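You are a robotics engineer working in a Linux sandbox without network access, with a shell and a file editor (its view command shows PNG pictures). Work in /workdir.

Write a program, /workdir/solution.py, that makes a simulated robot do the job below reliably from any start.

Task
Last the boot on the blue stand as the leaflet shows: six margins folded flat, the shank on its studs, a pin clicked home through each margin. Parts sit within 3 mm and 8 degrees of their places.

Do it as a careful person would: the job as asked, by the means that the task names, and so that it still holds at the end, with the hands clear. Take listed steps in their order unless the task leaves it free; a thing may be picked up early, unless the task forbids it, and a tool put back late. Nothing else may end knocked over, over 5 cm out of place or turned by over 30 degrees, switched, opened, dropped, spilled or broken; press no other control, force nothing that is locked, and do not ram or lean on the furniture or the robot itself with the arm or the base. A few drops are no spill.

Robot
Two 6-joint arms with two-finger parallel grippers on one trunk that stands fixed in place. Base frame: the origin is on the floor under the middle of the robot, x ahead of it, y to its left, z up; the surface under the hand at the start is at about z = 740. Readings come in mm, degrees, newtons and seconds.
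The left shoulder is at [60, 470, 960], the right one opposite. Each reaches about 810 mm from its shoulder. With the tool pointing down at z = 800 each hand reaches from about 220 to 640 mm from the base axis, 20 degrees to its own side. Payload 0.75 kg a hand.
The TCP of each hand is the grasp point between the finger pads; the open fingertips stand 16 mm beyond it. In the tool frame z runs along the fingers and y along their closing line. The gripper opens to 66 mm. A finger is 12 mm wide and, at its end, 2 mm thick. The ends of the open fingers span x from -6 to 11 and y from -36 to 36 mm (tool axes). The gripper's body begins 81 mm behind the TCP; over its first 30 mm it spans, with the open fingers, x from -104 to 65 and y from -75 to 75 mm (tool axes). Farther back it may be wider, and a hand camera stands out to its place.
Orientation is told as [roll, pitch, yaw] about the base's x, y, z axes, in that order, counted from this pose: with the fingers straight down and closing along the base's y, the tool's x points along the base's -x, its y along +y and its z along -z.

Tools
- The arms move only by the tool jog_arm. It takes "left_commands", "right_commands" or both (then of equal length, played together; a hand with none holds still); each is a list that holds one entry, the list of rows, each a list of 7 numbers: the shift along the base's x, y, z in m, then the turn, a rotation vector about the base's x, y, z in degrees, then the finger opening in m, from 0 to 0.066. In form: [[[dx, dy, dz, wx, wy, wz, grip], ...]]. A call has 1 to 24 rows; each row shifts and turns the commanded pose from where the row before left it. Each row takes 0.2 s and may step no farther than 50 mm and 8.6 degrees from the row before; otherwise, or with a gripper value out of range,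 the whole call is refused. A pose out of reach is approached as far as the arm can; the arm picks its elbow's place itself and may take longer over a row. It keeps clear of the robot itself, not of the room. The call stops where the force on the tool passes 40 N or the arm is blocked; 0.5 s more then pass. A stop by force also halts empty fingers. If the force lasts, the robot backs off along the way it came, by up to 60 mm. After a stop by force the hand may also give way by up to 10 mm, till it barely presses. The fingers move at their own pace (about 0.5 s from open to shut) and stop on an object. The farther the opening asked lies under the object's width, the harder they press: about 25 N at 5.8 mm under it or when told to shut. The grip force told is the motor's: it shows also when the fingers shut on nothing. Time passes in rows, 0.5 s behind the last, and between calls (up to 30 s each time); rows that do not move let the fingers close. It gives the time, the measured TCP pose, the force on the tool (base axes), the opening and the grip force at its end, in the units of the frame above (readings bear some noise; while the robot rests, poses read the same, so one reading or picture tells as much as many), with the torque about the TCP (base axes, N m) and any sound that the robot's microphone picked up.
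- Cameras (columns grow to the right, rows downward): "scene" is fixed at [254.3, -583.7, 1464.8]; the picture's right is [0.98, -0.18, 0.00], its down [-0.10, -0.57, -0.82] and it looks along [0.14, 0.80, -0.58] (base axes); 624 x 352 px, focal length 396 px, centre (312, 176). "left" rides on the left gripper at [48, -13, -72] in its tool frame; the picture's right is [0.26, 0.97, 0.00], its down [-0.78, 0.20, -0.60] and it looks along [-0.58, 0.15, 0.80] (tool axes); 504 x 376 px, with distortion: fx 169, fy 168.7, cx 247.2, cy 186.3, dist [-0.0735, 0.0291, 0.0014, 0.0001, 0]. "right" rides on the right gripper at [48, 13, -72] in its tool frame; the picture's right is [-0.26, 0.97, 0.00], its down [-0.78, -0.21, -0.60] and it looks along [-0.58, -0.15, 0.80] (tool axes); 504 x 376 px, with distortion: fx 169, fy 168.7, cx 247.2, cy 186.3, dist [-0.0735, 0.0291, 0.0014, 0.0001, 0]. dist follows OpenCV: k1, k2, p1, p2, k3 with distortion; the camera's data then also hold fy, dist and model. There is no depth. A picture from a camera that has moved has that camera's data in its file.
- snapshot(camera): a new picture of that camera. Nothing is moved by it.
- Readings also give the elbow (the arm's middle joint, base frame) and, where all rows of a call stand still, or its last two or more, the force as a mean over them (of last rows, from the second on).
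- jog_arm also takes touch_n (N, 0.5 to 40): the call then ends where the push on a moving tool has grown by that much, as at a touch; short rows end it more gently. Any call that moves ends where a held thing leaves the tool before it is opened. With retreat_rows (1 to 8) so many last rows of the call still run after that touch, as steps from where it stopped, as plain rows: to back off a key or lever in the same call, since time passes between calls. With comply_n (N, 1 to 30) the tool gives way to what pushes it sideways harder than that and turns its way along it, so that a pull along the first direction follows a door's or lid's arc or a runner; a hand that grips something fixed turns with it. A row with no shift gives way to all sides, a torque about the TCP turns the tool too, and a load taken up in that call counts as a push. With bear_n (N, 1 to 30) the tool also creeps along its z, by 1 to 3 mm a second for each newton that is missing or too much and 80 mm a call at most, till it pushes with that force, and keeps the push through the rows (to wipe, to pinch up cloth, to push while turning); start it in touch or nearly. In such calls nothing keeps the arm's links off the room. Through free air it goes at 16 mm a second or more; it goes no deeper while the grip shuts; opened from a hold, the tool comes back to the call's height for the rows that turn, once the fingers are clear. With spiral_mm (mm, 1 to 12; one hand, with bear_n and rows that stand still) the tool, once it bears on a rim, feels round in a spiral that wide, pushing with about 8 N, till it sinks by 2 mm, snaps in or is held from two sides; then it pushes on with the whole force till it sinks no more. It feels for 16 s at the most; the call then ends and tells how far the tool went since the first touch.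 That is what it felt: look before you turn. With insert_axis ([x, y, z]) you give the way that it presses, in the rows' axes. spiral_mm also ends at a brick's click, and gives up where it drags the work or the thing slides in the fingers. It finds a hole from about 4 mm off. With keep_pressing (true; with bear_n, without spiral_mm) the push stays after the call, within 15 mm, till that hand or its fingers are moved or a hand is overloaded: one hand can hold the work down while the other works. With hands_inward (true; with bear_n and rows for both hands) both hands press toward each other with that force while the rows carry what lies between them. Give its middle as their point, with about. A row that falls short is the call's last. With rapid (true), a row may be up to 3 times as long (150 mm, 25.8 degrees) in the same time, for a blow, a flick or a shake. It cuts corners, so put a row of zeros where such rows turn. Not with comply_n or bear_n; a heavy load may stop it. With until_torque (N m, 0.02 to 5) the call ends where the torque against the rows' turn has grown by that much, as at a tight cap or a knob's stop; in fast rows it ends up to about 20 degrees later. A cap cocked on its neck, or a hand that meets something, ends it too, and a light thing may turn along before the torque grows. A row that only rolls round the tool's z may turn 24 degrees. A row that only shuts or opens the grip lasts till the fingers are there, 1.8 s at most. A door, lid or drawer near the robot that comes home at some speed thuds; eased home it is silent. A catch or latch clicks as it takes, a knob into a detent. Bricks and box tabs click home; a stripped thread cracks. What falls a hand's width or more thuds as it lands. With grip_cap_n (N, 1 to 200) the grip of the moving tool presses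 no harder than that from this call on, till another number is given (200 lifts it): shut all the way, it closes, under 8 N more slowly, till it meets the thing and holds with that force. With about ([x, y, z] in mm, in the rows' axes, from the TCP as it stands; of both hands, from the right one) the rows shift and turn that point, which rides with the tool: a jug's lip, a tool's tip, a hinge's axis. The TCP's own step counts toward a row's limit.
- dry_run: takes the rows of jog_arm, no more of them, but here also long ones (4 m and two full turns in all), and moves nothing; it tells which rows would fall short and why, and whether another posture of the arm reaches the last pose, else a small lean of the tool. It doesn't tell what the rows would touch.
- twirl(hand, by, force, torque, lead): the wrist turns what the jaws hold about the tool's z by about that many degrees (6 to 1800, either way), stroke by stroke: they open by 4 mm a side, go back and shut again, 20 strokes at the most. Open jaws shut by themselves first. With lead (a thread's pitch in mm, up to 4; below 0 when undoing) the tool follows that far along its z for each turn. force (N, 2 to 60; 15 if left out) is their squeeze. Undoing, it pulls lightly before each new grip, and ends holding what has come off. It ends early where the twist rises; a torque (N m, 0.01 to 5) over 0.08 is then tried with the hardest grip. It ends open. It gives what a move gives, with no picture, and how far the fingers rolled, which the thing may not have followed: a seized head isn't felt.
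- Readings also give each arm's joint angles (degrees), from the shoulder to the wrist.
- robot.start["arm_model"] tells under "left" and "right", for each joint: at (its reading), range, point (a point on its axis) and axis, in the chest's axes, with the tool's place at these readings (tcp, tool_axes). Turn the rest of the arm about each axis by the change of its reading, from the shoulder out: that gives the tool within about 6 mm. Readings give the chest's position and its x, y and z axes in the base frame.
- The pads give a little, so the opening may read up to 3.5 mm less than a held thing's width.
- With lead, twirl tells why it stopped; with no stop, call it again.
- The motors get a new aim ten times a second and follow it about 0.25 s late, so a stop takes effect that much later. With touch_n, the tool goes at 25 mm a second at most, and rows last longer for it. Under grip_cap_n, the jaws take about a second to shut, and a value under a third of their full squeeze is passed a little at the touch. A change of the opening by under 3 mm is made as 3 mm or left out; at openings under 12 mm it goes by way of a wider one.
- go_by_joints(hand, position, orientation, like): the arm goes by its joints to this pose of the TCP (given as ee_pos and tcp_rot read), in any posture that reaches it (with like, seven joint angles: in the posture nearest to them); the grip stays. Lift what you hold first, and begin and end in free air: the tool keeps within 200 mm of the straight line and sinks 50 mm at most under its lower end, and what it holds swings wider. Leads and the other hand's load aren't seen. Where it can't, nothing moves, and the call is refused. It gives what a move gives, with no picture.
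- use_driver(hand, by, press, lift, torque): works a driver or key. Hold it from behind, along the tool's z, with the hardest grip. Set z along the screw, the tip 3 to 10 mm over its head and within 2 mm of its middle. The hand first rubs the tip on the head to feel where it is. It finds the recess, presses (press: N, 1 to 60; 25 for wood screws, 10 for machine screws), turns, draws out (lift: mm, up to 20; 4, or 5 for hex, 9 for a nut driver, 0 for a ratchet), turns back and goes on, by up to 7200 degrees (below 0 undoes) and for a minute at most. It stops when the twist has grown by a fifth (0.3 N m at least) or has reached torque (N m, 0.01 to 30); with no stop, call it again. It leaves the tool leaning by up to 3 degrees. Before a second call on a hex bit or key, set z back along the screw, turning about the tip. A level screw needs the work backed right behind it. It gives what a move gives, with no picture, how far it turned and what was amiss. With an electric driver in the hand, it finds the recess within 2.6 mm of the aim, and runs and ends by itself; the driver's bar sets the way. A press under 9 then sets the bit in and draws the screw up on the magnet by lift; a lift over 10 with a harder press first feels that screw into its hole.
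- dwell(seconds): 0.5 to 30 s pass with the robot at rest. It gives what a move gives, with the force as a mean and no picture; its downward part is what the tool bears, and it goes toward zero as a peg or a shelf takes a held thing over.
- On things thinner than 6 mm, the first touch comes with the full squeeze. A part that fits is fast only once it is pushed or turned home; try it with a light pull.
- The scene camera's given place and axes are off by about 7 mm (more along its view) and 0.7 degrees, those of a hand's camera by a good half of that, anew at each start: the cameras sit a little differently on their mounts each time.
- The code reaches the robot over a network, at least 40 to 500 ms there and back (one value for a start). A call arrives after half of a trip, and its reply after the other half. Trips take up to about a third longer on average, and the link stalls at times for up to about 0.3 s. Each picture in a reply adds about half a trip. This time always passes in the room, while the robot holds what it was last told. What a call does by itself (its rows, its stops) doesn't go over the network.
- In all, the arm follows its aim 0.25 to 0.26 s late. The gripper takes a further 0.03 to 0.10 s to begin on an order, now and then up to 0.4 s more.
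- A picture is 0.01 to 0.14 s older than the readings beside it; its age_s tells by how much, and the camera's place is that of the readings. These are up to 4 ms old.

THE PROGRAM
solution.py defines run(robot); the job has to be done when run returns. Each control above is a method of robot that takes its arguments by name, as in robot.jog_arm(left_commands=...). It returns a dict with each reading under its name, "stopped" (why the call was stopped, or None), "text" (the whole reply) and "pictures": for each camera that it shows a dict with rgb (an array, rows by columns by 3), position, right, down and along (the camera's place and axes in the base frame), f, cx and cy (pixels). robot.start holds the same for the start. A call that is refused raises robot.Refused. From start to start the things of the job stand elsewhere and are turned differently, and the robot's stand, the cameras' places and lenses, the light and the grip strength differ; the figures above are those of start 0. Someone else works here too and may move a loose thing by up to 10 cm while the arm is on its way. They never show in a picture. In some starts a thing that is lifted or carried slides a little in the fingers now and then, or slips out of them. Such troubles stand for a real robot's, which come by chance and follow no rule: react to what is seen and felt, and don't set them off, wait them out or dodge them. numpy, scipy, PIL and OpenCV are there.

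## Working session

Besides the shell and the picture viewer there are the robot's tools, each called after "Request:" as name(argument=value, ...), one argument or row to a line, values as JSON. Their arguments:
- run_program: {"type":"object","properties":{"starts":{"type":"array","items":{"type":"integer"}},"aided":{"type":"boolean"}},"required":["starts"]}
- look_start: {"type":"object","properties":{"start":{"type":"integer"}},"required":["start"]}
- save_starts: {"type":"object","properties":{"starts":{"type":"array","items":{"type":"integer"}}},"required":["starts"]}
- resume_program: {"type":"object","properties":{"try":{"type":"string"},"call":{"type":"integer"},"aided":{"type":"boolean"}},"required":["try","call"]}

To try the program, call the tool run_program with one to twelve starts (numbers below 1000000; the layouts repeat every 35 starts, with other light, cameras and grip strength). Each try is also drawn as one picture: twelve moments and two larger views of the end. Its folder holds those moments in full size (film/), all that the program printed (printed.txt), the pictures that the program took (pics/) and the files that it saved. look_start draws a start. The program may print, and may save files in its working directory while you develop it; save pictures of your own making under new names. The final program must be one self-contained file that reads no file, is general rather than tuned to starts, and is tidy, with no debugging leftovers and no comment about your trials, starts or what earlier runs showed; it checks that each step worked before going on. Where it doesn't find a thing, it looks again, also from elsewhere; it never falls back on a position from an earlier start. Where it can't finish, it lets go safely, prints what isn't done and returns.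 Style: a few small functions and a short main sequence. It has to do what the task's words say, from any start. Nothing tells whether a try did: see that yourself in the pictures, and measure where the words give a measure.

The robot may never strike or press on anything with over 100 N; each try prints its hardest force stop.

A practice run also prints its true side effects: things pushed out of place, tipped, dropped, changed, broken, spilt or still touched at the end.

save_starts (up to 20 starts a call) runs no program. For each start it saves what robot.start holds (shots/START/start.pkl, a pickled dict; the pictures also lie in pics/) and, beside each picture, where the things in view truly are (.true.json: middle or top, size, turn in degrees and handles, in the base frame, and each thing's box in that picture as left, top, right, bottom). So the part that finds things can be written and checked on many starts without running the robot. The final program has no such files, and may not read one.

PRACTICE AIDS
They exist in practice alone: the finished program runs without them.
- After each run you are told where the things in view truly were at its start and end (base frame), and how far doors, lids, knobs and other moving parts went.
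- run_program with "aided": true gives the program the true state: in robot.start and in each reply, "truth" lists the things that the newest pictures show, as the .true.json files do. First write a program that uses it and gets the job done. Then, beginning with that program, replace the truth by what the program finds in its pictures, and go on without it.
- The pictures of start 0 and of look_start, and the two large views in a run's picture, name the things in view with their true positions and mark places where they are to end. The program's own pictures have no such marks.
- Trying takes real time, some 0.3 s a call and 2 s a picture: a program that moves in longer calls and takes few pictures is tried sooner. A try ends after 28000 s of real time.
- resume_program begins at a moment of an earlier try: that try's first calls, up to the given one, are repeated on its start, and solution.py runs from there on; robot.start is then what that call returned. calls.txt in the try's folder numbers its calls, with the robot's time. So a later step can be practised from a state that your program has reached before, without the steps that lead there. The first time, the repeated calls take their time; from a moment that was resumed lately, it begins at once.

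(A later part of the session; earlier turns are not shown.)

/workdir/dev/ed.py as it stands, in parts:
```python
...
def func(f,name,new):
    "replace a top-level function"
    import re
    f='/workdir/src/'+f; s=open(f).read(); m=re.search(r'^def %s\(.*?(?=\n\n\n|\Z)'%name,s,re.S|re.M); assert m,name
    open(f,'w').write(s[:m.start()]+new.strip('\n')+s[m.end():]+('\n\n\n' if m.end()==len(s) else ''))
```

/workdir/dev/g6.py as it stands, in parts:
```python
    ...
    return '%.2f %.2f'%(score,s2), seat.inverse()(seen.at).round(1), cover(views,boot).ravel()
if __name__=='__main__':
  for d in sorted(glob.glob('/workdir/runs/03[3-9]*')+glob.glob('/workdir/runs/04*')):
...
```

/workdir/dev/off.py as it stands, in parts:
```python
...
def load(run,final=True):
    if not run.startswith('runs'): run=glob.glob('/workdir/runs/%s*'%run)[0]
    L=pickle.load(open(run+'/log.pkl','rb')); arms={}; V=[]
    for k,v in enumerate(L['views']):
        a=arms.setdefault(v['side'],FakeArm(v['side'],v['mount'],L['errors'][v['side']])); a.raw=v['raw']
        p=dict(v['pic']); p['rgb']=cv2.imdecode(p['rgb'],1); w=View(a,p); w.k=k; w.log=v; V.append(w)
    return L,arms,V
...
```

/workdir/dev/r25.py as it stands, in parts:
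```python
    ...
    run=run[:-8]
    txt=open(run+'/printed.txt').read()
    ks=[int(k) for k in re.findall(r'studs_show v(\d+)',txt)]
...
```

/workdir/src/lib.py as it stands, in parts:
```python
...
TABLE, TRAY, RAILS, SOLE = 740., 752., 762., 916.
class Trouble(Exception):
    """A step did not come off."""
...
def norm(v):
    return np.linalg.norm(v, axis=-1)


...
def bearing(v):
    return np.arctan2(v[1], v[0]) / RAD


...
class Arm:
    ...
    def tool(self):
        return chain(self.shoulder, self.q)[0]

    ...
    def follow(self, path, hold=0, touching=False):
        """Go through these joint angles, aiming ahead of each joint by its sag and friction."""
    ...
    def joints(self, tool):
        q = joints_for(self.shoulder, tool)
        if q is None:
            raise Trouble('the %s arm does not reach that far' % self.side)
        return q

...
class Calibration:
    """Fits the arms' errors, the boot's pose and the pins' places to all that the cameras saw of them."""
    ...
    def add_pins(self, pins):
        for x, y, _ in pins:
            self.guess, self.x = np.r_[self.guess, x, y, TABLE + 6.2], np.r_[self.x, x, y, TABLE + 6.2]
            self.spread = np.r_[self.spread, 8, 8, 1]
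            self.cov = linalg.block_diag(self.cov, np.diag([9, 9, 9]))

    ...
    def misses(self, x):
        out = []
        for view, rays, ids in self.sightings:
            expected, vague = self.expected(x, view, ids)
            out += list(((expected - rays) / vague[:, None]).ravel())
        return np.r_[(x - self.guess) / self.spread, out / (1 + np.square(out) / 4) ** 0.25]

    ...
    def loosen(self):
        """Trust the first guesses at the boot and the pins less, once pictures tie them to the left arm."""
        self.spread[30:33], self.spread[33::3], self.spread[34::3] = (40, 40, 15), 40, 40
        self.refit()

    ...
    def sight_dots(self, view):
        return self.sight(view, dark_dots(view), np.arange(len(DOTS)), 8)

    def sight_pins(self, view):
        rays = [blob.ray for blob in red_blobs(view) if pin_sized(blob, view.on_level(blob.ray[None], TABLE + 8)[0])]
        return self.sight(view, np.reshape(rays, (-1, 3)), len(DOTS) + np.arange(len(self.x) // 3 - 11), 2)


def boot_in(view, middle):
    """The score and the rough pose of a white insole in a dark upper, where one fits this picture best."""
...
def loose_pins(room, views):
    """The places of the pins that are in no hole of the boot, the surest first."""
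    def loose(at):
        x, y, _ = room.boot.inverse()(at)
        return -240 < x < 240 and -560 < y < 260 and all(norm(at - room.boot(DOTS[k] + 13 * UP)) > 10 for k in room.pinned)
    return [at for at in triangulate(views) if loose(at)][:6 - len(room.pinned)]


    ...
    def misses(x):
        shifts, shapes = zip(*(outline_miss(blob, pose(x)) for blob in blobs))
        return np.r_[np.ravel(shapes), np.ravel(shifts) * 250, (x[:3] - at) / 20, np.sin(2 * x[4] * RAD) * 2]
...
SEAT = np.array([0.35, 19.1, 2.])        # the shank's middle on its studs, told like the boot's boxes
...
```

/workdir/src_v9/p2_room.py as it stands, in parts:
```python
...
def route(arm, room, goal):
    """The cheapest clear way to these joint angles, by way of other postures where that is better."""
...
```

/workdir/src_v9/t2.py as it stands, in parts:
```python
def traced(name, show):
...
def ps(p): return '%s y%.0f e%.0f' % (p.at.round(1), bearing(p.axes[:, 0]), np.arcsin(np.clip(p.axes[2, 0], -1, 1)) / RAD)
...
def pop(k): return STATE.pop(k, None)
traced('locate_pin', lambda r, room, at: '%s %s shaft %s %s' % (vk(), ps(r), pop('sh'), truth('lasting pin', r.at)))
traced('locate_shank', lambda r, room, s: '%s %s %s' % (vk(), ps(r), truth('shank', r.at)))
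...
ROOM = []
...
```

```bash
cd /workdir/dev && cat > g7.py <<'E'
from off import *
from multiprocessing import Pool
import os
class R: pass
def replay(d, loose):
    L,arms,V=load(d)
    for a in arms.values(): a.error=np.zeros(15)
    room=R(); room.left,room.right=arms['left'],arms['right']; room.pinned=[]; room.pins=[]
    room.boot=boot_in(V[0],np.array([470,190,SOLE]))[1]
    c=Calibration(room); k=1
    while V[k].log['by']=='look<calibrate_on_boot': c.sight_dots(V[k]); k+=1
    views=V[k:k+6]; c.add_pins(loose_pins(room,views))
    for v in views: c.sight_pins(v)
    if loose: c.loosen()
    n=0
    for v in V[k+6:k+16]: n+=c.sight_pins(v)
    T={t['name']+str(np.round(t['centre'])):np.array(t['centre']) for v in V[:k+16] for t in v.log['truth'] or [] if 'lasting pin' in t['name']}
    P=np.array(room.pins)
    e=np.nan
    if T:
        T=np.array(list(T.values())); e=np.median([norm((T-p)[:,:2]).min() for p in P])
    return n, (c.misses(c.x)**2).sum()/2, e, room.left.error[0], room.right.error[0], room.left.error[12:14], room.right.error[12:14], bearing(room.boot.axes[:,0])
def one(d):
    try: return d,replay(d,0),replay(d,1)
    except Exception as e: return d,None,repr(e)
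if __name__=='__main__':
    ds=[d.split('/')[-1] for d in sorted(glob.glob('/workdir/runs/03[89]*')+glob.glob('/workdir/runs/04[67]*')) if os.path.exists(d+'/log.pkl')]
    with Pool(4) as p:
        for d,a,b in p.imap(one,ds):
            if a is None: print(d,b); continue
            print(d, ' | '.join('n%d c%.0f e%.1f j %.1f %.1f yaw %.1f'%(r[0],r[1],r[2],r[3],r[4],r[7]) for r in (a,b)),flush=True)
E
nproc; OMP_NUM_THREADS=1 timeout 570 python g7.py
```

```text
2
038_start474 n31 c108 e7.5 j 0.1 0.5 yaw 0.5 | n31 c108 e7.2 j 0.2 0.5 yaw 0.5
038_start509 n30 c98 e6.9 j 0.3 0.6 yaw 0.6 | n30 c97 e7.0 j 0.2 0.5 yaw 0.5
038_start613 n35 c89 e6.3 j -2.4 -0.3 yaw -0.4 | n35 c87 e7.2 j -2.4 -0.3 yaw -0.4
038_start632 n30 c92 e10.4 j -0.4 -0.2 yaw 0.0 | n30 c90 e7.5 j -0.7 -0.4 yaw -0.2
038_start639 n31 c136 e6.0 j -0.9 -0.3 yaw 0.2 | n31 c135 e4.8 j -0.9 -0.2 yaw 0.3
038_start647 n30 c95 e6.0 j 0.4 0.8 yaw 0.3 | n30 c92 e5.0 j 0.2 0.6 yaw 0.1
038_start648 n34 c126 e5.9 j -2.5 -0.2 yaw -0.2 | n34 c123 e6.6 j -2.6 -0.3 yaw -0.3
038_start653 n31 c108 e5.0 j -0.2 0.6 yaw 0.6 | n31 c108 e4.7 j -0.2 0.6 yaw 0.5
038_start657 n33 c141 e5.1 j -0.8 1.7 yaw 0.5 | n33 c137 e8.9 j -0.6 2.0 yaw 0.8
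038_start659 n32 c107 e5.2 j -1.5 -0.2 yaw -0.3 | n32 c106 e6.2 j -1.6 -0.3 yaw -0.3
038_start682 n30 c94 e5.8 j 0.4 0.8 yaw 0.3 | n30 c92 e4.8 j 0.3 0.6 yaw 0.1
038_start717 n25 c86 e7.5 j 0.6 1.0 yaw 0.3 | n25 c83 e6.3 j 0.3 0.8 yaw 0.1
039_start700 n33 c113 e5.1 j -1.3 -1.2 yaw -0.4 | n33 c111 e4.9 j -1.5 -1.4 yaw -0.6
039_start701 n34 c90 e8.7 j 0.2 -0.4 yaw -0.0 | n34 c89 e7.0 j 0.3 -0.3 yaw 0.1
039_start703 n33 c88 e6.2 j 0.8 0.0 yaw 0.5 | n33 c87 e5.6 j 0.7 -0.0 yaw 0.5
039_start704 n35 c96 e5.1 j -1.2 0.5 yaw -0.0 | n35 c94 e5.5 j -1.5 0.3 yaw -0.3
039_start705 n40 c97 e6.2 j 0.4 0.3 yaw 0.2 | n40 c97 e5.4 j 0.4 0.3 yaw 0.3
039_start706 n36 c99 e4.5 j -0.1 -0.8 yaw -0.2 | n36 c98 e4.2 j -0.0 -0.7 yaw -0.1
039_start707 n32 c120 e6.9 j -0.9 -0.4 yaw 0.6 | n31 c102 e11.8 j -0.5 -0.1 yaw 0.9
039_start708 n34 c103 e8.5 j -0.3 -0.1 yaw 0.1 | n34 c102 e9.6 j -0.4 -0.2 yaw 0.0
039_start710 n35 c96 e9.0 j -1.2 -1.2 yaw 0.3 | n35 c93 e8.0 j -1.0 -1.0 yaw 0.6
039_start711 n30 c94 e4.6 j -0.3 0.3 yaw 0.4 | n30 c93 e5.9 j -0.2 0.3 yaw 0.4
039_start712 n32 c91 e6.1 j -0.6 -0.2 yaw 0.3 | n32 c91 e5.8 j -0.6 -0.2 yaw 0.3
039_start713 n32 c86 e7.6 j -0.4 -1.5 yaw -0.4 | n32 c83 e9.4 j -0.6 -1.7 yaw -0.6
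046_start1040 n28 c102 e5.7 j -1.7 -0.7 yaw 0.1 | n28 c102 e5.5 j -1.8 -0.8 yaw 0.1
046_start1044 n31 c101 e4.7 j -1.5 -0.1 yaw -0.3 | n31 c99 e5.8 j -1.5 -0.1 yaw -0.3
046_start1049 n9 c77 e47.2 j 3.9 0.0 yaw 3.8 | n18 c78 e4.8 j 0.2 0.8 yaw 0.1
047_start1028 n32 c91 e7.3 j -0.4 -1.6 yaw -0.4 | n32 c88 e9.2 j -0.6 -1.7 yaw -0.6
047_start1031 n36 c111 e10.7 j -0.2 1.1 yaw -0.0 | n36 c110 e11.3 j -0.3 1.0 yaw -0.1
047_start1040 n28 c89 e5.5 j -1.8 -0.7 yaw 0.1 | n28 c89 e5.5 j -1.8 -0.7 yaw 0.1
047_start1044 n31 c102 e4.8 j -1.5 -0.0 yaw -0.2 | n31 c100 e5.7 j -1.6 -0.1 yaw -0.3
047_start117 n34 c109 e6.0 j -0.6 -0.2 yaw 0.3 | n34 c109 e5.8 j -0.6 -0.2 yaw 0.3
047_start364 n36 c127 e9.2 j -0.7 0.6 yaw 0.6 | n36 c124 e9.7 j -0.5 0.8 yaw 0.8
047_start385 n34 c115 e4.6 j -1.4 -1.2 yaw -0.5 | n34 c114 e4.8 j -1.5 -1.3 yaw -0.6
047_start639 n32 c147 e6.3 j -1.0 -0.3 yaw 0.2 | n32 c146 e4.9 j -0.9 -0.2 yaw 0.2
047_start701 n35 c106 e8.6 j 0.3 -0.4 yaw -0.0 | n35 c104 e6.9 j 0.4 -0.3 yaw 0.1
047_start711 n30 c93 e4.6 j -0.3 0.3 yaw 0.3 | n30 c93 e5.7 j -0.2 0.4 yaw 0.4
```

```bash
cd /workdir && grep -H 'TEXT' runs/03[5-9]*/printed.txt runs/04[0-7]*/printed.txt | grep -v 'heard: snap' | grep -iv 'out of reach' | sed 's/runs\///; s/\/printed.txt//' | cut -c1-190 | head -60; head -c 600 solution.py | head -3; tail -3 solution.py | cut -c1-120
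```

```text
035_start262:[543 1158s] TEXT ['stopped in row 1 (right hand): the held thing left the tool; the commanded pose is now the measured one']
036_start402:[302 584s] TEXT ['stopped in row 4 (right hand): the held thing left the tool; the commanded pose is now the measured one']
036_start402:[381 747s] TEXT ['stopped in row 3 (left hand): the held thing left the tool; the commanded pose is now the measured one']
037_start344:[495 972s] TEXT ['stopped in row 13 (left hand): the held thing left the tool; the commanded pose is now the measured one']
037_start364:[595 1092s] TEXT ['stopped in row 3 (left hand): the force on the tool passed its limit at 40 N (the readings are from after the stop); the commanded pose is now the measured on
037_start364:[656 1200s] TEXT ['stopped in row 3 (left hand): the force on the tool passed its limit at 40 N (the readings are from after the stop); the commanded pose is now the measured on
037_start379:[503 943s] TEXT ['stopped in row 3 (left hand): the held thing left the tool; the commanded pose is now the measured one']
037_start385:[520 1072s] TEXT ['stopped in row 1 (left hand): the force on the tool passed its limit at 40 N (the readings are from after the stop); the commanded pose is now the measured on
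037_start577:[687 1228s] TEXT ['stopped in row 8 (left hand): the held thing left the tool; the commanded pose is now the measured one']
037_start577:[719 1294s] TEXT ['stopped in row 3 (left hand): the held thing left the tool; the commanded pose is now the measured one']
037_start577:[924 1700s] TEXT ['stopped in row 3 (left hand): the force on the tool passed its limit at 40 N (the readings are from after the stop); the commanded pose is now the measured on
037_start577:[1035 1881s] TEXT ['stopped in row 3 (left hand): the force on the tool passed its limit at 40 N (the readings are from after the stop); the commanded pose is now the measured o
038_start632:[244 516s] TEXT ['stopped in row 9 (right hand): the force on the tool passed its limit at 40 N (the readings are from after the stop); the commanded pose is now the measured on
038_start632:[245 518s] TEXT ['stopped in row 4 (right hand): the force on the tool passed its limit at 40 N (the readings are from after the stop); the commanded pose is now the measured on
038_start632:[246 520s] TEXT ['stopped in row 6 (right hand): the force on the tool passed its limit at 40 N (the readings are from after the stop); the commanded pose is now the measured on
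038_start632:[247 522s] TEXT ['stopped in row 4 (right hand): the force on the tool passed its limit at 40 N (the readings are from after the stop); the commanded pose is now the measured on
038_start647:[654 1212s] TEXT ['stopped in row 1 (left hand): the held thing left the tool; the commanded pose is now the measured one']
038_start648:[161 313s] TEXT ['stopped in row 4 (right hand): the held thing left the tool; the commanded pose is now the measured one']
038_start648:[234 459s] TEXT ['stopped in row 8 (right hand): the held thing left the tool; the commanded pose is now the measured one']
038_start659:[447 760s] TEXT ['stopped in row 1 (left hand): the force on the tool passed its limit at 47 N (the readings are from after the stop); the commanded pose is now the measured one
043_start117:[358 623s] TEXT ['stopped in row 3 (left hand): the force on the tool passed its limit at 40 N (the readings are from after the stop); the commanded pose is now the measured one
043_start117:[507 892s] TEXT ['stopped in row 3 (left hand): the force on the tool passed its limit at 40 N (the readings are from after the stop); the commanded pose is now the measured one
043_start364:[607 1077s] TEXT ['stopped in row 1 (left hand): the force on the tool passed its limit at 40 N (the readings are from after the stop); the commanded pose is now the measured on
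043_start364:[649 1145s] TEXT ['stopped in row 3 (left hand): the force on the tool passed its limit at 40 N (the readings are from after the stop); the commanded pose is now the measured on
043_start364:[712 1261s] TEXT ['stopped in row 3 (left hand): the force on the tool passed its limit at 40 N (the readings are from after the stop); the commanded pose is now the measured on
043_start364:[774 1372s] TEXT ['stopped in row 3 (left hand): the force on the tool passed its limit at 40 N (the readings are from after the stop); the commanded pose is now the measured on
043_start364:[835 1488s] TEXT ['stopped in row 3 (left hand): the force on the tool passed its limit at 40 N (the readings are from after the stop); the commanded pose is now the measured on
043_start364:[898 1608s] TEXT ['stopped in row 3 (left hand): the force on the tool passed its limit at 40 N (the readings are from after the stop); the commanded pose is now the measured on
043_start364:[963 1724s] TEXT ['stopped in row 3 (left hand): the force on the tool passed its limit at 40 N (the readings are from after the stop); the commanded pose is now the measured on
043_start364:[1025 1842s] TEXT ['stopped in row 3 (left hand): the force on the tool passed its limit at 40 N (the readings are from after the stop); the commanded pose is now the measured o
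043_start364:[1089 1960s] TEXT ['stopped in row 2 (left hand): the force on the tool passed its limit at 41 N (the readings are from after the stop); the commanded pose is now the measured o
043_start385:[878 1685s] TEXT ['stopped in row 3 (left hand): the force on the tool passed its limit at 40 N (the readings are from after the stop); the commanded pose is now the measured on
043_start639:[293 580s] TEXT ['stopped in row 3 (left hand): the force on the tool passed its limit at 40 N (the readings are from after the stop); the commanded pose is now the measured one
043_start639:[480 969s] TEXT ['stopped in row 3 (left hand): the force on the tool passed its limit at 41 N (the readings are from after the stop); the commanded pose is now the measured one
043_start639:[548 1114s] TEXT ['stopped in row 3 (left hand): the force on the tool passed its limit at 40 N (the readings are from after the stop); the commanded pose is now the measured on
043_start639:[606 1244s] TEXT ['stopped in row 3 (left hand): the force on the tool passed its limit at 40 N (the readings are from after the stop); the commanded pose is now the measured on
043_start639:[669 1376s] TEXT ['stopped in row 3 (left hand): the force on the tool passed its limit at 40 N (the readings are from after the stop); the commanded pose is now the measured on
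043_start639:[738 1522s] TEXT ['stopped in row 3 (left hand): the force on the tool passed its limit at 40 N (the readings are from after the stop); the commanded pose is now the measured on
043_start639:[802 1657s] TEXT ['stopped in row 3 (left hand): the force on the tool passed its limit at 40 N (the readings are from after the stop); the commanded pose is now the measured on
043_start639:[866 1791s] TEXT ['stopped in row 3 (left hand): the force on the tool passed its limit at 40 N (the readings are from after the stop); the commanded pose is now the measured on
043_start710:[761 1314s] TEXT ['stopped in row 3 (left hand): the force on the tool passed its limit at 40 N (the readings are from after the stop); the commanded pose is now the measured on
043_start710:[824 1417s] TEXT ['stopped in row 2 (left hand): the force on the tool passed its limit at 40 N (the readings are from after the stop); the commanded pose is now the measured on
043_start711:[605 1233s] TEXT ['stopped in row 3 (left hand): the force on the tool passed its limit at 40 N (the readings are from after the stop); the commanded pose is now the measured on
043_start711:[670 1363s] TEXT ['stopped in row 3 (left hand): the force on the tool passed its limit at 40 N (the readings are from after the stop); the commanded pose is now the measured on
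043_start711:[733 1492s] TEXT ['stopped in row 3 (left hand): the force on the tool passed its limit at 42 N (the readings are from after the stop); the commanded pose is now the measured on
043_start711:[795 1620s] TEXT ['stopped in row 3 (left hand): the force on the tool passed its limit at 40 N (the readings are from after the stop); the commanded pose is now the measured on
043_start711:[862 1753s] TEXT ['stopped in row 3 (left hand): the force on the tool passed its limit at 40 N (the readings are from after the stop); the commanded pose is now the measured on
043_start711:[928 1886s] TEXT ['stopped in row 3 (left hand): the force on the tool passed its limit at 40 N (the readings are from after the stop); the commanded pose is now the measured on
043_start711:[989 2012s] TEXT ['stopped in row 3 (left hand): the force on the tool passed its limit at 40 N (the readings are from after the stop); the commanded pose is now the measured on
043_start711:[1051 2140s] TEXT ['stopped in row 3 (left hand): the force on the tool passed its limit at 40 N (the readings are from after the stop); the commanded pose is now the measured o
044_start117:[441 648s] TEXT ['stopped in row 1 (left hand): the force on the tool passed its limit at 40 N (the readings are from after the stop); the commanded pose is now the measured one
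046_start1049:[54 108s] TEXT ['stopped in row 14 (right hand): the force on the tool passed its limit at 43 N (the readings are from after the stop); the commanded pose is now the measured o
046_start1049:[55 109s] TEXT ['stopped in row 3 (right hand): the force on the tool passed its limit at 61 N (the readings are from after the stop); the commanded pose is now the measured on
046_start1049:[56 110s] TEXT ['stopped in row 3 (right hand): the force on the tool passed its limit at 49 N (the readings are from after the stop); the commanded pose is now the measured on
046_start1049:[57 112s] TEXT ['stopped in row 3 (right hand): the force on the tool passed its limit at 48 N (the readings are from after the stop); the commanded pose is now the measured on
"""Last the boot: fold six margins, set the shank on its studs, click six pins home.

Lengths are in mm, angles in degrees, forces in N. The arms first calibrate themselves with their hand cameras;
        t = T and 'TRUE z%s t%s' % (T[0]['centre'][2], T[0]['tilt'])
    note('click_in', 'grip' if arm.held else 'tip', r, 'CLICK' if arm.clicked else 'SILENT', t, 'from', a.round(1), ' '.
    return r
```

```bash
cd /workdir/dev && grep -h 'TEXT' ../runs/03[5-9]*/printed.txt ../runs/04[0-7]*/printed.txt | grep -i 'out of reach' | wc -l; cat > e_c.py <<'E'
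from ed import *
func('p2_room.py','drive','''
def drive(arm, room, tool):
    """Take the tool to a pose by a clear way, and give up when it is stopped a second time."""
    goal, stops = arm.joints(tool), 0
    for _ in range(4):
        arm.follow(route(arm, room, goal), hold=1)
        if not arm.stopped and norm(arm.tool.at - tool.at) < 15:
            return
        stops += bool(arm.stopped)
        if stops > 1:
            break
    raise Trouble('the %s arm is held up on its way' % arm.side)
''')
E
python e_c.py; cd ..; cat >> src/t2.py <<'E'
traced('caught', lambda r, arm: '%s at %s' % (r, (arm.tool(arm.held.at) - ROOM[0].boot(SEAT)).round(1)))
traced('boot_in', lambda r, v, m: '%.2f %s' % (r[0], ps(r[1])))
E
./mk.sh src/t2.py && echo ok
```

```text
0
ok
```

Request:
run_program(
  starts=[1040,1049,385,1044,632,364,639,701,1031,1047],
  aided=true,
)

```text
start 1040: the program ran to its end; ended at 1132 s after 620 calls; force stops 0; side effects: none; picture: runs/048_start1040/film.png
truly, at the start (base frame, mm): steel shank middle [443.0, -20.0, 762.0], turned -90.0 degrees; red lasting pin middle [399.0, 37.0, 747.0], turned 15.0 degrees; red lasting pin middle [363.0, -136.0, 746.0], turned -159.0 degrees; red lasting pin middle [268.0, -78.0, 746.0], turned -54.0 degrees; red lasting pin middle [487.0, -135.0, 746.0], turned 120.0 degrees; red lasting pin middle [298.0, 111.0, 746.0], turned 109.0 degrees; red lasting pin middle [270.0, 195.0, 746.0], turned 91.0 degrees; near ball margin middle [374.0, 171.0, 926.0], turned to 77.9 degrees (shut 0.0, open 80.0); near waist margin middle [380.0, 224.0, 926.0], turned to 75.9 degrees (shut 0.0, open 80.0); near heel margin middle [384.0, 277.0, 926.0], turned to 77.1 degrees (shut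 0.0, open 80.0); far ball margin middle [450.0, 171.0, 926.0], turned to 76.6 degrees (shut 0.0, open 80.0); far waist margin middle [446.0, 224.0, 926.0], turned to 74.1 degrees (shut 0.0, open 80.0); far heel margin middle [442.0, 277.0, 926.0], turned to 74.5 degrees (shut 0.0, open 80.0); pin block middle [398.0, -20.0, 750.0], turned -90.0 degrees; orange heel lift middle [410.0, -270.0, 744.0], turned -88.0 degrees; brown heel lift middle [319.0, -360.0, 744.0], turned -100.0 degrees
truly, at the end (base frame, mm): steel shank middle [413.0, 243.0, 919.0], turned 90.0 degrees; red lasting pin middle [389.0, 224.0, 923.0], turned 60.0 degrees; red lasting pin middle [384.0, 171.0, 923.0], turned 121.0 degrees; red lasting pin middle [440.0, 171.0, 923.0], turned 83.0 degrees; red lasting pin middle [393.0, 277.0, 923.0], turned 76.0 degrees; red lasting pin middle [433.0, 277.0, 923.0], turned 77.0 degrees; red lasting pin middle [437.0, 224.0, 923.0], turned 100.0 degrees; near heel margin middle [391.0, 277.0, 917.0], turned to -0.0 degrees (shut 0.0, open 80.0); far heel margin middle [435.0, 277.0, 917.0], turned to -0.0 degrees (shut 0.0, open 80.0); near waist margin middle [387.0, 223.0, 917.0], turned to -0.0 degrees (shut 0.0, open 80.0); far waist margin middle [439.0, 223.0, 917.0], turned to -0.0 degrees (shut 0.0, open 80.0); near ball margin middle [382.0, 171.0, 917.0], turned to -0.0 degrees (shut 0.0, open 80.0); press bar middle [288.0, -545.0, 746.0], turned -90.0 degrees; far ball margin middle [443.0, 171.0, 917.0], turned to -0.0 degrees (shut 0.0, open 80.0); brown heel lift middle [319.0, -360.0, 744.0], turned -100.0 degrees; brass wing nut middle [528.0, -485.0, 750.0], turned -110.0 degrees
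truly, parts that move: near ball margin turns from 0 (shut) to 80 (open) degrees: 77.9 at the start, -0 to 77.9 on the way, -0 at the end; near waist margin turns from 0 (shut) to 80 (open) degrees: 75.9 at the start, -0 to 75.9 on the way, -0 at the end; near heel margin turns from 0 (shut) to 80 (open) degrees: 77.1 at the start, -0 to 77.1 on the way, -0 at the end; far ball margin turns from 0 (shut) to 80 (open) degrees: 76.6 at the start, -0 to 76.6 on the way, -0 at the end; far waist margin turns from 0 (shut) to 80 (open) degrees: 74.1 at the start, -0 to 74.1 on the way, -0 at the end; far heel margin turns from 0 (shut) to 80 (open) degrees: 74.5 at the start, -0 to 74.5 on the way, -0 at the end
.1 280.6 960.1] TRUE [392.0, 276.0, 960.0] y77.0 t2
[604 1104s] spot_pin v81 by [ 0.5 -0.8 -0. ] at [388.2 280.7 926.4] TRUE [393.0, 276.0, 927.0] y76.0 t3
[605 1106s] TEXT ['heard: snap']
[606 1107s] click_in grip True CLICK  from [0. 0. 0.] 15:-0.0,0.1,-4.1
[606 1107s]   depth -0.9
[606 1107s] pin_sinks True h-90 t55 from [-0.   0.1] to [-0.   0.6] 6:6.2 9:4.8 12:3.6 15:-0.2 15:-0.4
[615 1123s] final [[20.7, 53.2, 12.1], [24.0, -1.1, 12.2], [-20.1, 52.6, 13.8], [-23.7, -1.0, 13.2], [-29.2, -53.7, 12.2], [27.1, -53.3, 12.8]]
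[620 1132s] DONE
[620 1132s] END real 652 s, cpu 37 s, 85 pictures

start 1049: the program ran to its end; ended at 1236 s after 640 calls; force stops 0; side effects: none; picture: runs/048_start1049/film.png
truly, at the start (base frame, mm): steel shank middle [443.0, -220.0, 762.0], turned -90.0 degrees; red lasting pin middle [320.0, -29.0, 746.0], turned -4.0 degrees; red lasting pin middle [557.0, -107.0, 746.0], turned 103.0 degrees; red lasting pin middle [337.0, -307.0, 746.0], turned -9.0 degrees; red lasting pin middle [275.0, -134.0, 746.0], turned -155.0 degrees; red lasting pin middle [340.0, -135.0, 746.0], turned 63.0 degrees; red lasting pin middle [551.0, -248.0, 746.0], turned 35.0 degrees; near ball margin middle [374.0, -29.0, 926.0], turned to 77.9 degrees (shut 0.0, open 80.0); near waist margin middle [380.0, 24.0, 926.0], turned to 75.9 degrees (shut 0.0, open 80.0); near heel margin middle [384.0, 77.0, 926.0], turned to 77.1 degrees (shut 0.0, open 80.0); far waist margin middle [446.0, 24.0, 926.0], turned to 74.1 degrees (shut 0.0, open 80.0); far ball margin middle [450.0, -29.0, 926.0], turned to 76.6 degrees (shut 0.0, open 80.0); far heel margin middle [442.0, 77.0, 926.0], turned to 74.5 degrees (shut 0.0, open 80.0); pin block middle [398.0, -220.0, 750.0], turned -90.0 degrees; orange heel lift middle [410.0, -470.0, 744.0], turned -88.0 degrees; black top piece middle [498.0, -470.0, 744.0], turned -98.0 degrees
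truly, at the end (base frame, mm): steel shank middle [413.0, 43.0, 919.0], turned -90.0 degrees; red lasting pin middle [437.0, 24.0, 923.0], turned 89.0 degrees; red lasting pin middle [393.0, 77.0, 923.0], turned 53.0 degrees; red lasting pin middle [433.0, 77.0, 923.0], turned 79.0 degrees; red lasting pin middle [440.0, -29.0, 923.0], turned 84.0 degrees; red lasting pin middle [384.0, -29.0, 923.0], turned 99.0 degrees; red lasting pin middle [389.0, 24.0, 923.0], turned 179.0 degrees; brown heel lift middle [319.0, -560.0, 744.0], turned -100.0 degrees; orange heel lift middle [410.0, -470.0, 744.0], turned -88.0 degrees; black top piece middle [498.0, -470.0, 744.0], turned -98.0 degrees; cream heel lift middle [500.0, -560.0, 744.0], turned -100.0 degrees; pin block middle [398.0, -220.0, 750.0], turned -90.0 degrees; near heel margin middle [391.0, 77.0, 917.0], turned to -0.0 degrees (shut 0.0, open 80.0); press bar middle [288.0, -745.0, 746.0], turned -90.0 degrees; far heel margin middle [435.0, 77.0, 917.0], turned to -0.0 degrees (shut 0.0, open 80.0)
truly, parts that move: near ball margin turns from 0 (shut) to 80 (open) degrees: 77.9 at the start, -0 to 77.9 on the way, -0 at the end; near waist margin turns from 0 (shut) to 80 (open) degrees: 75.9 at the start, -0 to 75.9 on the way, -0 at the end; near heel margin turns from 0 (shut) to 80 (open) degrees: 77.1 at the start, -0 to 77.1 on the way, -0 at the end; far waist margin turns from 0 (shut) to 80 (open) degrees: 74.1 at the start, -0 to 74.1 on the way, -0 at the end; far ball margin turns from 0 (shut) to 80 (open) degrees: 76.6 at the start, -0 to 76.6 on the way, -0 at the end; far heel margin turns from 0 (shut) to 80 (open) degrees: 74.5 at the start, -0 to 74.5 on the way, -0 at the end
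 [393.0, 74.0, 958.0] y52.0 t1
[623 1206s] spot_pin v86 by [ 0.  -0.2  0. ] at [394.1  72.6 926.5] TRUE [393.0, 77.0, 927.0] y53.0 t1
[625 1209s] TEXT ['heard: snap']
[626 1210s] click_in grip True CLICK  from [0. 0. 0.] 15:0.3,0.2,-0.5 18:-0.2,0.3,-3.4
[626 1210s]   depth -0.1
[626 1210s] pin_sinks True h-90 t54 from [-0.   0.3] to [-0.2  0.7] 6:6.5 9:4.4 12:3.7 15:3.0 18:0.1 18:-0.1
[635 1226s] final [[20.1, 52.3, 12.0], [-23.9, -0.5, 12.1], [24.1, -0.5, 11.9], [-20.2, 52.4, 13.2], [27.0, -53.8, 11.9], [-29.3, -53.6, 12.1]]
[640 1236s] DONE
[640 1236s] END real 711 s, cpu 43 s, 90 pictures

start 385: the program ran to its end; ended at 1143 s after 566 calls; force stops 1, the hardest at 54 N; side effects: none; picture: runs/048_start385/film.png
truly, at the start (base frame, mm): steel shank middle [493.0, 30.0, 762.0], turned -90.0 degrees; red lasting pin middle [311.0, 7.0, 746.0], turned 83.0 degrees; red lasting pin middle [574.0, 115.0, 746.0], turned -91.0 degrees; red lasting pin middle [384.0, -57.0, 746.0], turned 104.0 degrees; red lasting pin middle [323.0, 118.0, 746.0], turned -60.0 degrees; red lasting pin middle [454.0, -105.0, 746.0], turned -177.0 degrees; red lasting pin middle [297.0, 186.0, 746.0], turned 150.0 degrees; near heel margin middle [434.0, 327.0, 926.0], turned to 77.1 degrees (shut 0.0, open 80.0); far heel margin middle [492.0, 327.0, 926.0], turned to 74.5 degrees (shut 0.0, open 80.0); near waist margin middle [430.0, 274.0, 926.0], turned to 75.9 degrees (shut 0.0, open 80.0); far waist margin middle [496.0, 274.0, 926.0], turned to 74.1 degrees (shut 0.0, open 80.0); near ball margin middle [424.0, 221.0, 926.0], turned to 77.9 degrees (shut 0.0, open 80.0); far ball margin middle [500.0, 221.0, 926.0], turned to 76.6 degrees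 (shut 0.0, open 80.0); press bar middle [338.0, -495.0, 746.0], turned -90.0 degrees; brown heel lift middle [369.0, -310.0, 744.0], turned -100.0 degrees; brass wing nut middle [578.0, -435.0, 750.0], turned -110.0 degrees
truly, at the end (base frame, mm): steel shank middle [463.0, 294.0, 919.0], turned 90.0 degrees; red lasting pin middle [487.0, 274.0, 923.0], turned 79.0 degrees; red lasting pin middle [434.0, 221.0, 923.0], turned 92.0 degrees; red lasting pin middle [439.0, 274.0, 923.0], turned 101.0 degrees; red lasting pin middle [483.0, 327.0, 923.0], turned 127.0 degrees; red lasting pin middle [443.0, 326.0, 923.0], turned 129.0 degrees; red lasting pin middle [490.0, 221.0, 923.0], turned 103.0 degrees; near heel margin middle [441.0, 327.0, 917.0], turned to -0.0 degrees (shut 0.0, open 80.0); far heel margin middle [485.0, 327.0, 917.0], turned to -0.0 degrees (shut 0.0, open 80.0); near waist margin middle [437.0, 273.0, 917.0], turned to -0.0 degrees (shut 0.0, open 80.0); far waist margin middle [489.0, 273.0, 917.0], turned to -0.0 degrees (shut 0.0, open 80.0); near ball margin middle [432.0, 221.0, 917.0], turned to -0.0 degrees (shut 0.0, open 80.0); press bar middle [338.0, -495.0, 746.0], turned -90.0 degrees; far ball margin middle [493.0, 221.0, 917.0], turned to -0.0 degrees (shut 0.0, open 80.0); orange flannel middle [404.0, 660.0, 759.0], its own corners [[318.0, 655.0, 741.0], [412.0, 591.0, 742.0], [508.0, 658.0, 742.0], [341.0, 747.0, 745.0]], 30% lying open; brown heel lift middle [369.0, -310.0, 744.0], turned -100.0 degrees
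truly, parts that move: near heel margin turns from 0 (shut) to 80 (open) degrees: 77.1 at the start, -0 to 77.1 on the way, -0 at the end; far heel margin turns from 0 (shut) to 80 (open) degrees: 74.5 at the start, -0 to 74.5 on the way, -0 at the end; near waist margin turns from 0 (shut) to 80 (open) degrees: 75.9 at the start, -0 to 75.9 on the way, -0 at the end; far waist margin turns from 0 (shut) to 80 (open) degrees: 74.1 at the start, -0 to 74.1 on the way, -0 at the end; near ball margin turns from 0 (shut) to 80 (open) degrees: 77.9 at the start, -0 to 77.9 on the way, -0 at the end; far ball margin turns from 0 (shut) to 80 (open) degrees: 76.6 at the start, -0 to 76.6 on the way, -0 at the end
5.  927.3] TRUE [443.0, 326.0, 928.0] y130.0 t4
[539 1094s] TEXT ['heard: snap']
[540 1096s] click_in grip True CLICK  from [0. 0. 0.] 15:0.1,0.2,-0.4 18:-0.1,0.0,-1.0 21:-0.0,0.0,-1.3 24:-0.2,0.5,-4.5
[540 1096s]   depth -0.3
[540 1096s] pin_sinks True h-90 t54 from [ 0.1 -0.2] to [-0.   0.2] 6:7.9 9:5.4 12:4.8 15:4.4 18:3.8 21:3.5 24:0.3 21:0.2
[549 1113s] final [[20.0, 52.8, 13.5], [-23.9, -0.5, 13.5], [22.7, 0.4, 15.6], [26.8, -52.7, 13.6], [-29.0, -53.2, 13.9], [-20.0, 51.8, 14.1]]
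[558 1129s]   touch left [939.3, 939.2]
[566 1143s] DONE
[566 1143s] END real 651 s, cpu 36 s, 83 pictures

start 1044: the program ran to its end; ended at 1122 s after 633 calls; force stops 1, the hardest at 40 N; side effects: none; picture: runs/048_start1044/film.png
truly, at the start (base frame, mm): steel shank middle [443.0, 80.0, 762.0], turned -90.0 degrees; red lasting pin middle [423.0, 4.0, 746.0], turned 140.0 degrees; red lasting pin middle [281.0, 90.0, 746.0], turned 82.0 degrees; red lasting pin middle [535.0, -8.0, 746.0], turned 118.0 degrees; near heel margin middle [384.0, 377.0, 926.0], turned to 77.1 degrees (shut 0.0, open 80.0); far heel margin middle [442.0, 377.0, 926.0], turned to 74.5 degrees (shut 0.0, open 80.0); near waist margin middle [380.0, 324.0, 926.0], turned to 75.9 degrees (shut 0.0, open 80.0); far waist margin middle [446.0, 324.0, 926.0], turned to 74.1 degrees (shut 0.0, open 80.0); near ball margin middle [374.0, 271.0, 926.0], turned to 77.9 degrees (shut 0.0, open 80.0); far ball margin middle [450.0, 271.0, 926.0], turned to 76.6 degrees (shut 0.0, open 80.0); press bar middle [288.0, -445.0, 746.0], turned -90.0 degrees; brass wing nut middle [528.0, -385.0, 750.0], turned -110.0 degrees; orange heel lift middle [320.0, -630.0, 744.0], turned -83.0 degrees; black top piece middle [498.0, -630.0, 744.0], turned -91.0 degrees; heel leaflet middle [692.0, -445.0, 873.0], turned -90.0 degrees; brown heel lift middle [319.0, -260.0, 744.0], turned -100.0 degrees
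truly, at the end (base frame, mm): steel shank middle [414.0, 344.0, 919.0], turned 90.0 degrees; red lasting pin middle [384.0, 271.0, 923.0], turned 103.0 degrees; red lasting pin middle [440.0, 272.0, 923.0], turned 91.0 degrees; red lasting pin middle [389.0, 325.0, 923.0], turned 54.0 degrees; red lasting pin middle [393.0, 377.0, 923.0], turned 52.0 degrees; red lasting pin middle [433.0, 377.0, 923.0], turned 81.0 degrees; red lasting pin middle [437.0, 324.0, 923.0], turned 90.0 degrees; near heel margin middle [391.0, 377.0, 917.0], turned to -0.0 degrees (shut 0.0, open 80.0); far heel margin middle [435.0, 377.0, 917.0], turned to -0.0 degrees (shut 0.0, open 80.0); near waist margin middle [387.0, 323.0, 917.0], turned to -0.0 degrees (shut 0.0, open 80.0); far waist margin middle [439.0, 323.0, 917.0], turned to -0.0 degrees (shut 0.0, open 80.0); near ball margin middle [382.0, 271.0, 917.0], turned to -0.0 degrees (shut 0.0, open 80.0); far ball margin middle [443.0, 271.0, 917.0], turned to -0.0 degrees (shut 0.0, open 80.0); press bar middle [288.0, -445.0, 746.0], turned -90.0 degrees; orange heel lift middle [320.0, -630.0, 744.0], turned -83.0 degrees; orange flannel middle [354.0, 710.0, 759.0], its own corners [[268.0, 705.0, 741.0], [362.0, 641.0, 742.0], [458.0, 708.0, 742.0], [291.0, 797.0, 745.0]], 30% lying open
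truly, parts that move: near heel margin turns from 0 (shut) to 80 (open) degrees: 77.1 at the start, -0 to 77.1 on the way, -0 at the end; far heel margin turns from 0 (shut) to 80 (open) degrees: 74.5 at the start, -0 to 74.5 on the way, -0 at the end; near waist margin turns from 0 (shut) to 80 (open) degrees: 75.9 at the start, -0 to 75.9 on the way, -0 at the end; far waist margin turns from 0 (shut) to 80 (open) degrees: 74.1 at the start, -0 to 74.1 on the way, -0 at the end; near ball margin turns from 0 (shut) to 80 (open) degrees: 77.9 at the start, -0 to 77.9 on the way, -0 at the end; far ball margin turns from 0 (shut) to 80 (open) degrees: 76.6 at the start, -0 to 76.6 on the way, -0 at the end
97.9 374.  952.8] TRUE [394.0, 375.0, 954.0] y51.0 t2
[617 1096s] spot_pin v93 by [ 0.  -0.2 -0. ] at [395.5 376.  925.3] TRUE [393.0, 376.0, 926.0] y52.0 t2
[618 1098s] TEXT ['heard: snap']
[619 1099s] click_in grip True CLICK  from [0. 0. 0.] 15:0.0,0.3,-3.6
[619 1099s]   depth -1.4
[619 1099s] pin_sinks True h-90 t35 from [-0.1 -0.3] to [-0.  -0.2] 6:6.8 9:4.0 12:2.4 15:-1.3 15:-1.4
[628 1114s] final [[24.4, -0.7, 11.8], [-23.9, 0.5, 12.1], [-20.2, 52.8, 12.9], [21.1, 53.2, 10.5], [27.0, -53.7, 11.9], [-29.2, -54.2, 12.1]]
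[633 1122s] DONE
[633 1122s] END real 690 s, cpu 41 s, 97 pictures

start 632: the program ran to its end; ended at 1468 s after 729 calls; force stops 0; side effects: none; picture: runs/048_start632/film.png
truly, at the start (base frame, mm): steel shank middle [475.0, -90.0, 762.0], turned -87.0 degrees; red lasting pin middle [407.0, 48.0, 750.0], turned -144.0 degrees; red lasting pin middle [286.0, 0.0, 746.0], turned -175.0 degrees; red lasting pin middle [445.0, -209.0, 746.0], turned -38.0 degrees; red lasting pin middle [517.0, -198.0, 746.0], turned 174.0 degrees; red lasting pin middle [539.0, -56.0, 746.0], turned -90.0 degrees; near ball margin middle [424.0, 121.0, 926.0], turned to 77.9 degrees (shut 0.0, open 80.0); near waist margin middle [430.0, 174.0, 926.0], turned to 75.9 degrees (shut 0.0, open 80.0); near heel margin middle [434.0, 227.0, 926.0], turned to 77.1 degrees (shut 0.0, open 80.0); far ball margin middle [500.0, 121.0, 926.0], turned to 76.6 degrees (shut 0.0, open 80.0); far waist margin middle [496.0, 174.0, 926.0], turned to 74.1 degrees (shut 0.0, open 80.0); far heel margin middle [492.0, 227.0, 926.0], turned to 74.5 degrees (shut 0.0, open 80.0); pin block middle [430.0, -93.0, 750.0], turned -87.0 degrees; orange heel lift middle [460.0, -320.0, 744.0], turned -88.0 degrees
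truly, at the end (base frame, mm): steel shank middle [463.0, 193.0, 919.0], turned -90.0 degrees; red lasting pin middle [483.0, 227.0, 923.0], turned 80.0 degrees; red lasting pin middle [490.0, 122.0, 923.0], turned 76.0 degrees; red lasting pin middle [487.0, 174.0, 923.0], turned 6.0 degrees; red lasting pin middle [434.0, 121.0, 923.0], turned 102.0 degrees; red lasting pin middle [439.0, 175.0, 923.0], turned 102.0 degrees; red lasting pin middle [443.0, 227.0, 923.0], turned 81.0 degrees; near heel margin middle [441.0, 227.0, 917.0], turned to -0.0 degrees (shut 0.0, open 80.0); orange flannel middle [404.0, 560.0, 759.0], its own corners [[318.0, 555.0, 741.0], [412.0, 491.0, 742.0], [508.0, 558.0, 742.0], [341.0, 647.0, 745.0]], 30% lying open; far heel margin middle [485.0, 227.0, 917.0], turned to -0.0 degrees (shut 0.0, open 80.0); brown heel lift middle [369.0, -410.0, 744.0], turned -100.0 degrees; near waist margin middle [437.0, 173.0, 917.0], turned to -0.0 degrees (shut 0.0, open 80.0); press bar middle [338.0, -595.0, 746.0], turned -90.0 degrees; far waist margin middle [489.0, 173.0, 918.0], turned to 0.0 degrees (shut 0.0, open 80.0); near ball margin middle [432.0, 121.0, 917.0], turned to -0.0 degrees (shut 0.0, open 80.0); orange heel lift middle [460.0, -320.0, 744.0], turned -88.0 degrees
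truly, parts that move: near ball margin turns from 0 (shut) to 80 (open) degrees: 77.9 at the start, -0 to 77.9 on the way, -0 at the end; near waist margin turns from 0 (shut) to 80 (open) degrees: 75.9 at the start, -0 to 75.9 on the way, -0 at the end; near heel margin turns from 0 (shut) to 80 (open) degrees: 77.1 at the start, -0 to 77.1 on the way, -0 at the end; far ball margin turns from 0 (shut) to 80 (open) degrees: 76.6 at the start, -0 to 76.6 on the way, -0 at the end; far waist margin turns from 0 (shut) to 80 (open) degrees: 74.1 at the start, -0 to 74.1 on the way, 0 at the end; far heel margin turns from 0 (shut) to 80 (open) degrees: 74.5 at the start, -0 to 74.5 on the way, -0 at the end
RUE [444.0, 224.0, 955.0] y82.0 t1
[712 1436s] spot_pin v107 by [ 0.3 -0.8 -0. ] at [448.9 227.1 927.2] TRUE [443.0, 227.0, 927.0] y82.0 t0
[714 1439s] TEXT ['heard: snap']
[715 1441s] click_in grip True CLICK  from [0. 0. 0.] 15:0.0,0.0,-0.5 18:0.1,0.1,-4.3
[715 1441s]   depth -0.1
[715 1441s] pin_sinks True h-91 t54 from [0.3 0.6] to [0.5 1. ] 6:7.6 9:5.2 12:4.7 15:4.0 18:0.1 18:0.1
[724 1457s] final [[20.7, 52.3, 12.5], [24.3, -1.0, 13.1], [-23.5, -0.1, 13.0], [-27.8, -58.4, 7.7], [-19.9, 52.7, 13.3], [27.3, -52.3, 13.1]]
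[729 1468s] DONE
[729 1468s] END real 844 s, cpu 50 s, 111 pictures

start 364: the program ran to its end; ended at 1076 s after 616 calls; force stops 0; side effects: none; picture: runs/048_start364/film.png
truly, at the start (base frame, mm): steel shank middle [455.0, -21.0, 762.0], turned -89.0 degrees; red lasting pin middle [485.0, 66.0, 746.0], turned -85.0 degrees; red lasting pin middle [377.0, 66.0, 750.0], turned -67.0 degrees; red lasting pin middle [254.0, -23.0, 746.0], turned -87.0 degrees; red lasting pin middle [531.0, 87.0, 746.0], turned -133.0 degrees; red lasting pin middle [293.0, 144.0, 746.0], turned 48.0 degrees; red lasting pin middle [311.0, -116.0, 746.0], turned -155.0 degrees; near ball margin middle [374.0, 171.0, 926.0], turned to 77.9 degrees (shut 0.0, open 80.0); near waist margin middle [380.0, 224.0, 926.0], turned to 75.9 degrees (shut 0.0, open 80.0); near heel margin middle [384.0, 277.0, 926.0], turned to 77.1 degrees (shut 0.0, open 80.0); far ball margin middle [450.0, 171.0, 926.0], turned to 76.6 degrees (shut 0.0, open 80.0); far waist margin middle [446.0, 224.0, 926.0], turned to 74.1 degrees (shut 0.0, open 80.0); far heel margin middle [442.0, 277.0, 926.0], turned to 74.5 degrees (shut 0.0, open 80.0); pin block middle [410.0, -21.0, 750.0], turned -89.0 degrees; orange heel lift middle [410.0, -270.0, 744.0], turned -88.0 degrees; brown heel lift middle [319.0, -360.0, 744.0], turned -100.0 degrees
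truly, at the end (base frame, mm): steel shank middle [413.0, 243.0, 919.0], turned 90.0 degrees; red lasting pin middle [384.0, 171.0, 923.0], turned 92.0 degrees; red lasting pin middle [393.0, 277.0, 923.0], turned 106.0 degrees; red lasting pin middle [440.0, 171.0, 923.0], turned 83.0 degrees; red lasting pin middle [433.0, 276.0, 923.0], turned 97.0 degrees; red lasting pin middle [437.0, 224.0, 923.0], turned 79.0 degrees; red lasting pin middle [389.0, 224.0, 923.0], turned 102.0 degrees; near heel margin middle [391.0, 277.0, 917.0], turned to -0.0 degrees (shut 0.0, open 80.0); far heel margin middle [435.0, 277.0, 917.0], turned to -0.0 degrees (shut 0.0, open 80.0); near waist margin middle [387.0, 223.0, 917.0], turned to -0.0 degrees (shut 0.0, open 80.0); far waist margin middle [439.0, 223.0, 917.0], turned to -0.0 degrees (shut 0.0, open 80.0); press bar middle [288.0, -545.0, 746.0], turned -90.0 degrees; brown heel lift middle [319.0, -360.0, 744.0], turned -100.0 degrees; near ball margin middle [382.0, 171.0, 917.0], turned to -0.0 degrees (shut 0.0, open 80.0); orange flannel middle [354.0, 609.0, 759.0], its own corners [[269.0, 605.0, 741.0], [362.0, 541.0, 742.0], [458.0, 608.0, 742.0], [292.0, 697.0, 745.0]], 30% lying open; far ball margin middle [443.0, 171.0, 917.0], turned to -0.0 degrees (shut 0.0, open 80.0)
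truly, parts that move: near ball margin turns from 0 (shut) to 80 (open) degrees: 77.9 at the start, -0 to 77.9 on the way, -0 at the end; near waist margin turns from 0 (shut) to 80 (open) degrees: 75.9 at the start, -0 to 75.9 on the way, -0 at the end; near heel margin turns from 0 (shut) to 80 (open) degrees: 77.1 at the start, -0 to 77.1 on the way, -0 at the end; far ball margin turns from 0 (shut) to 80 (open) degrees: 76.6 at the start, -0 to 76.6 on the way, -0 at the end; far waist margin turns from 0 (shut) to 80 (open) degrees: 74.1 at the start, -0 to 74.1 on the way, -0 at the end; far heel margin turns from 0 (shut) to 80 (open) degrees: 74.5 at the start, -0 to 74.5 on the way, -0 at the end
0.2 -0.5] 6:7.7 9:7.4 12:7.3
[598 1045s] spot_pin v81 by [-0.  -0.2 -0. ] at [384.1 283.  926.2] TRUE [393.0, 277.0, 927.0] y106.0 t2
[600 1048s] TEXT ['heard: snap']
[601 1049s] click_in grip True CLICK  from [0. 0. 0.] 15:0.1,0.0,-2.7 18:0.4,0.1,-4.4
[601 1049s]   depth -1.3
[601 1049s] pin_sinks True h-90 t56 from [-0.3  1.3] to [-1.   1.2] 6:6.8 9:4.5 12:3.2 15:0.5 18:-1.2 18:-1.3
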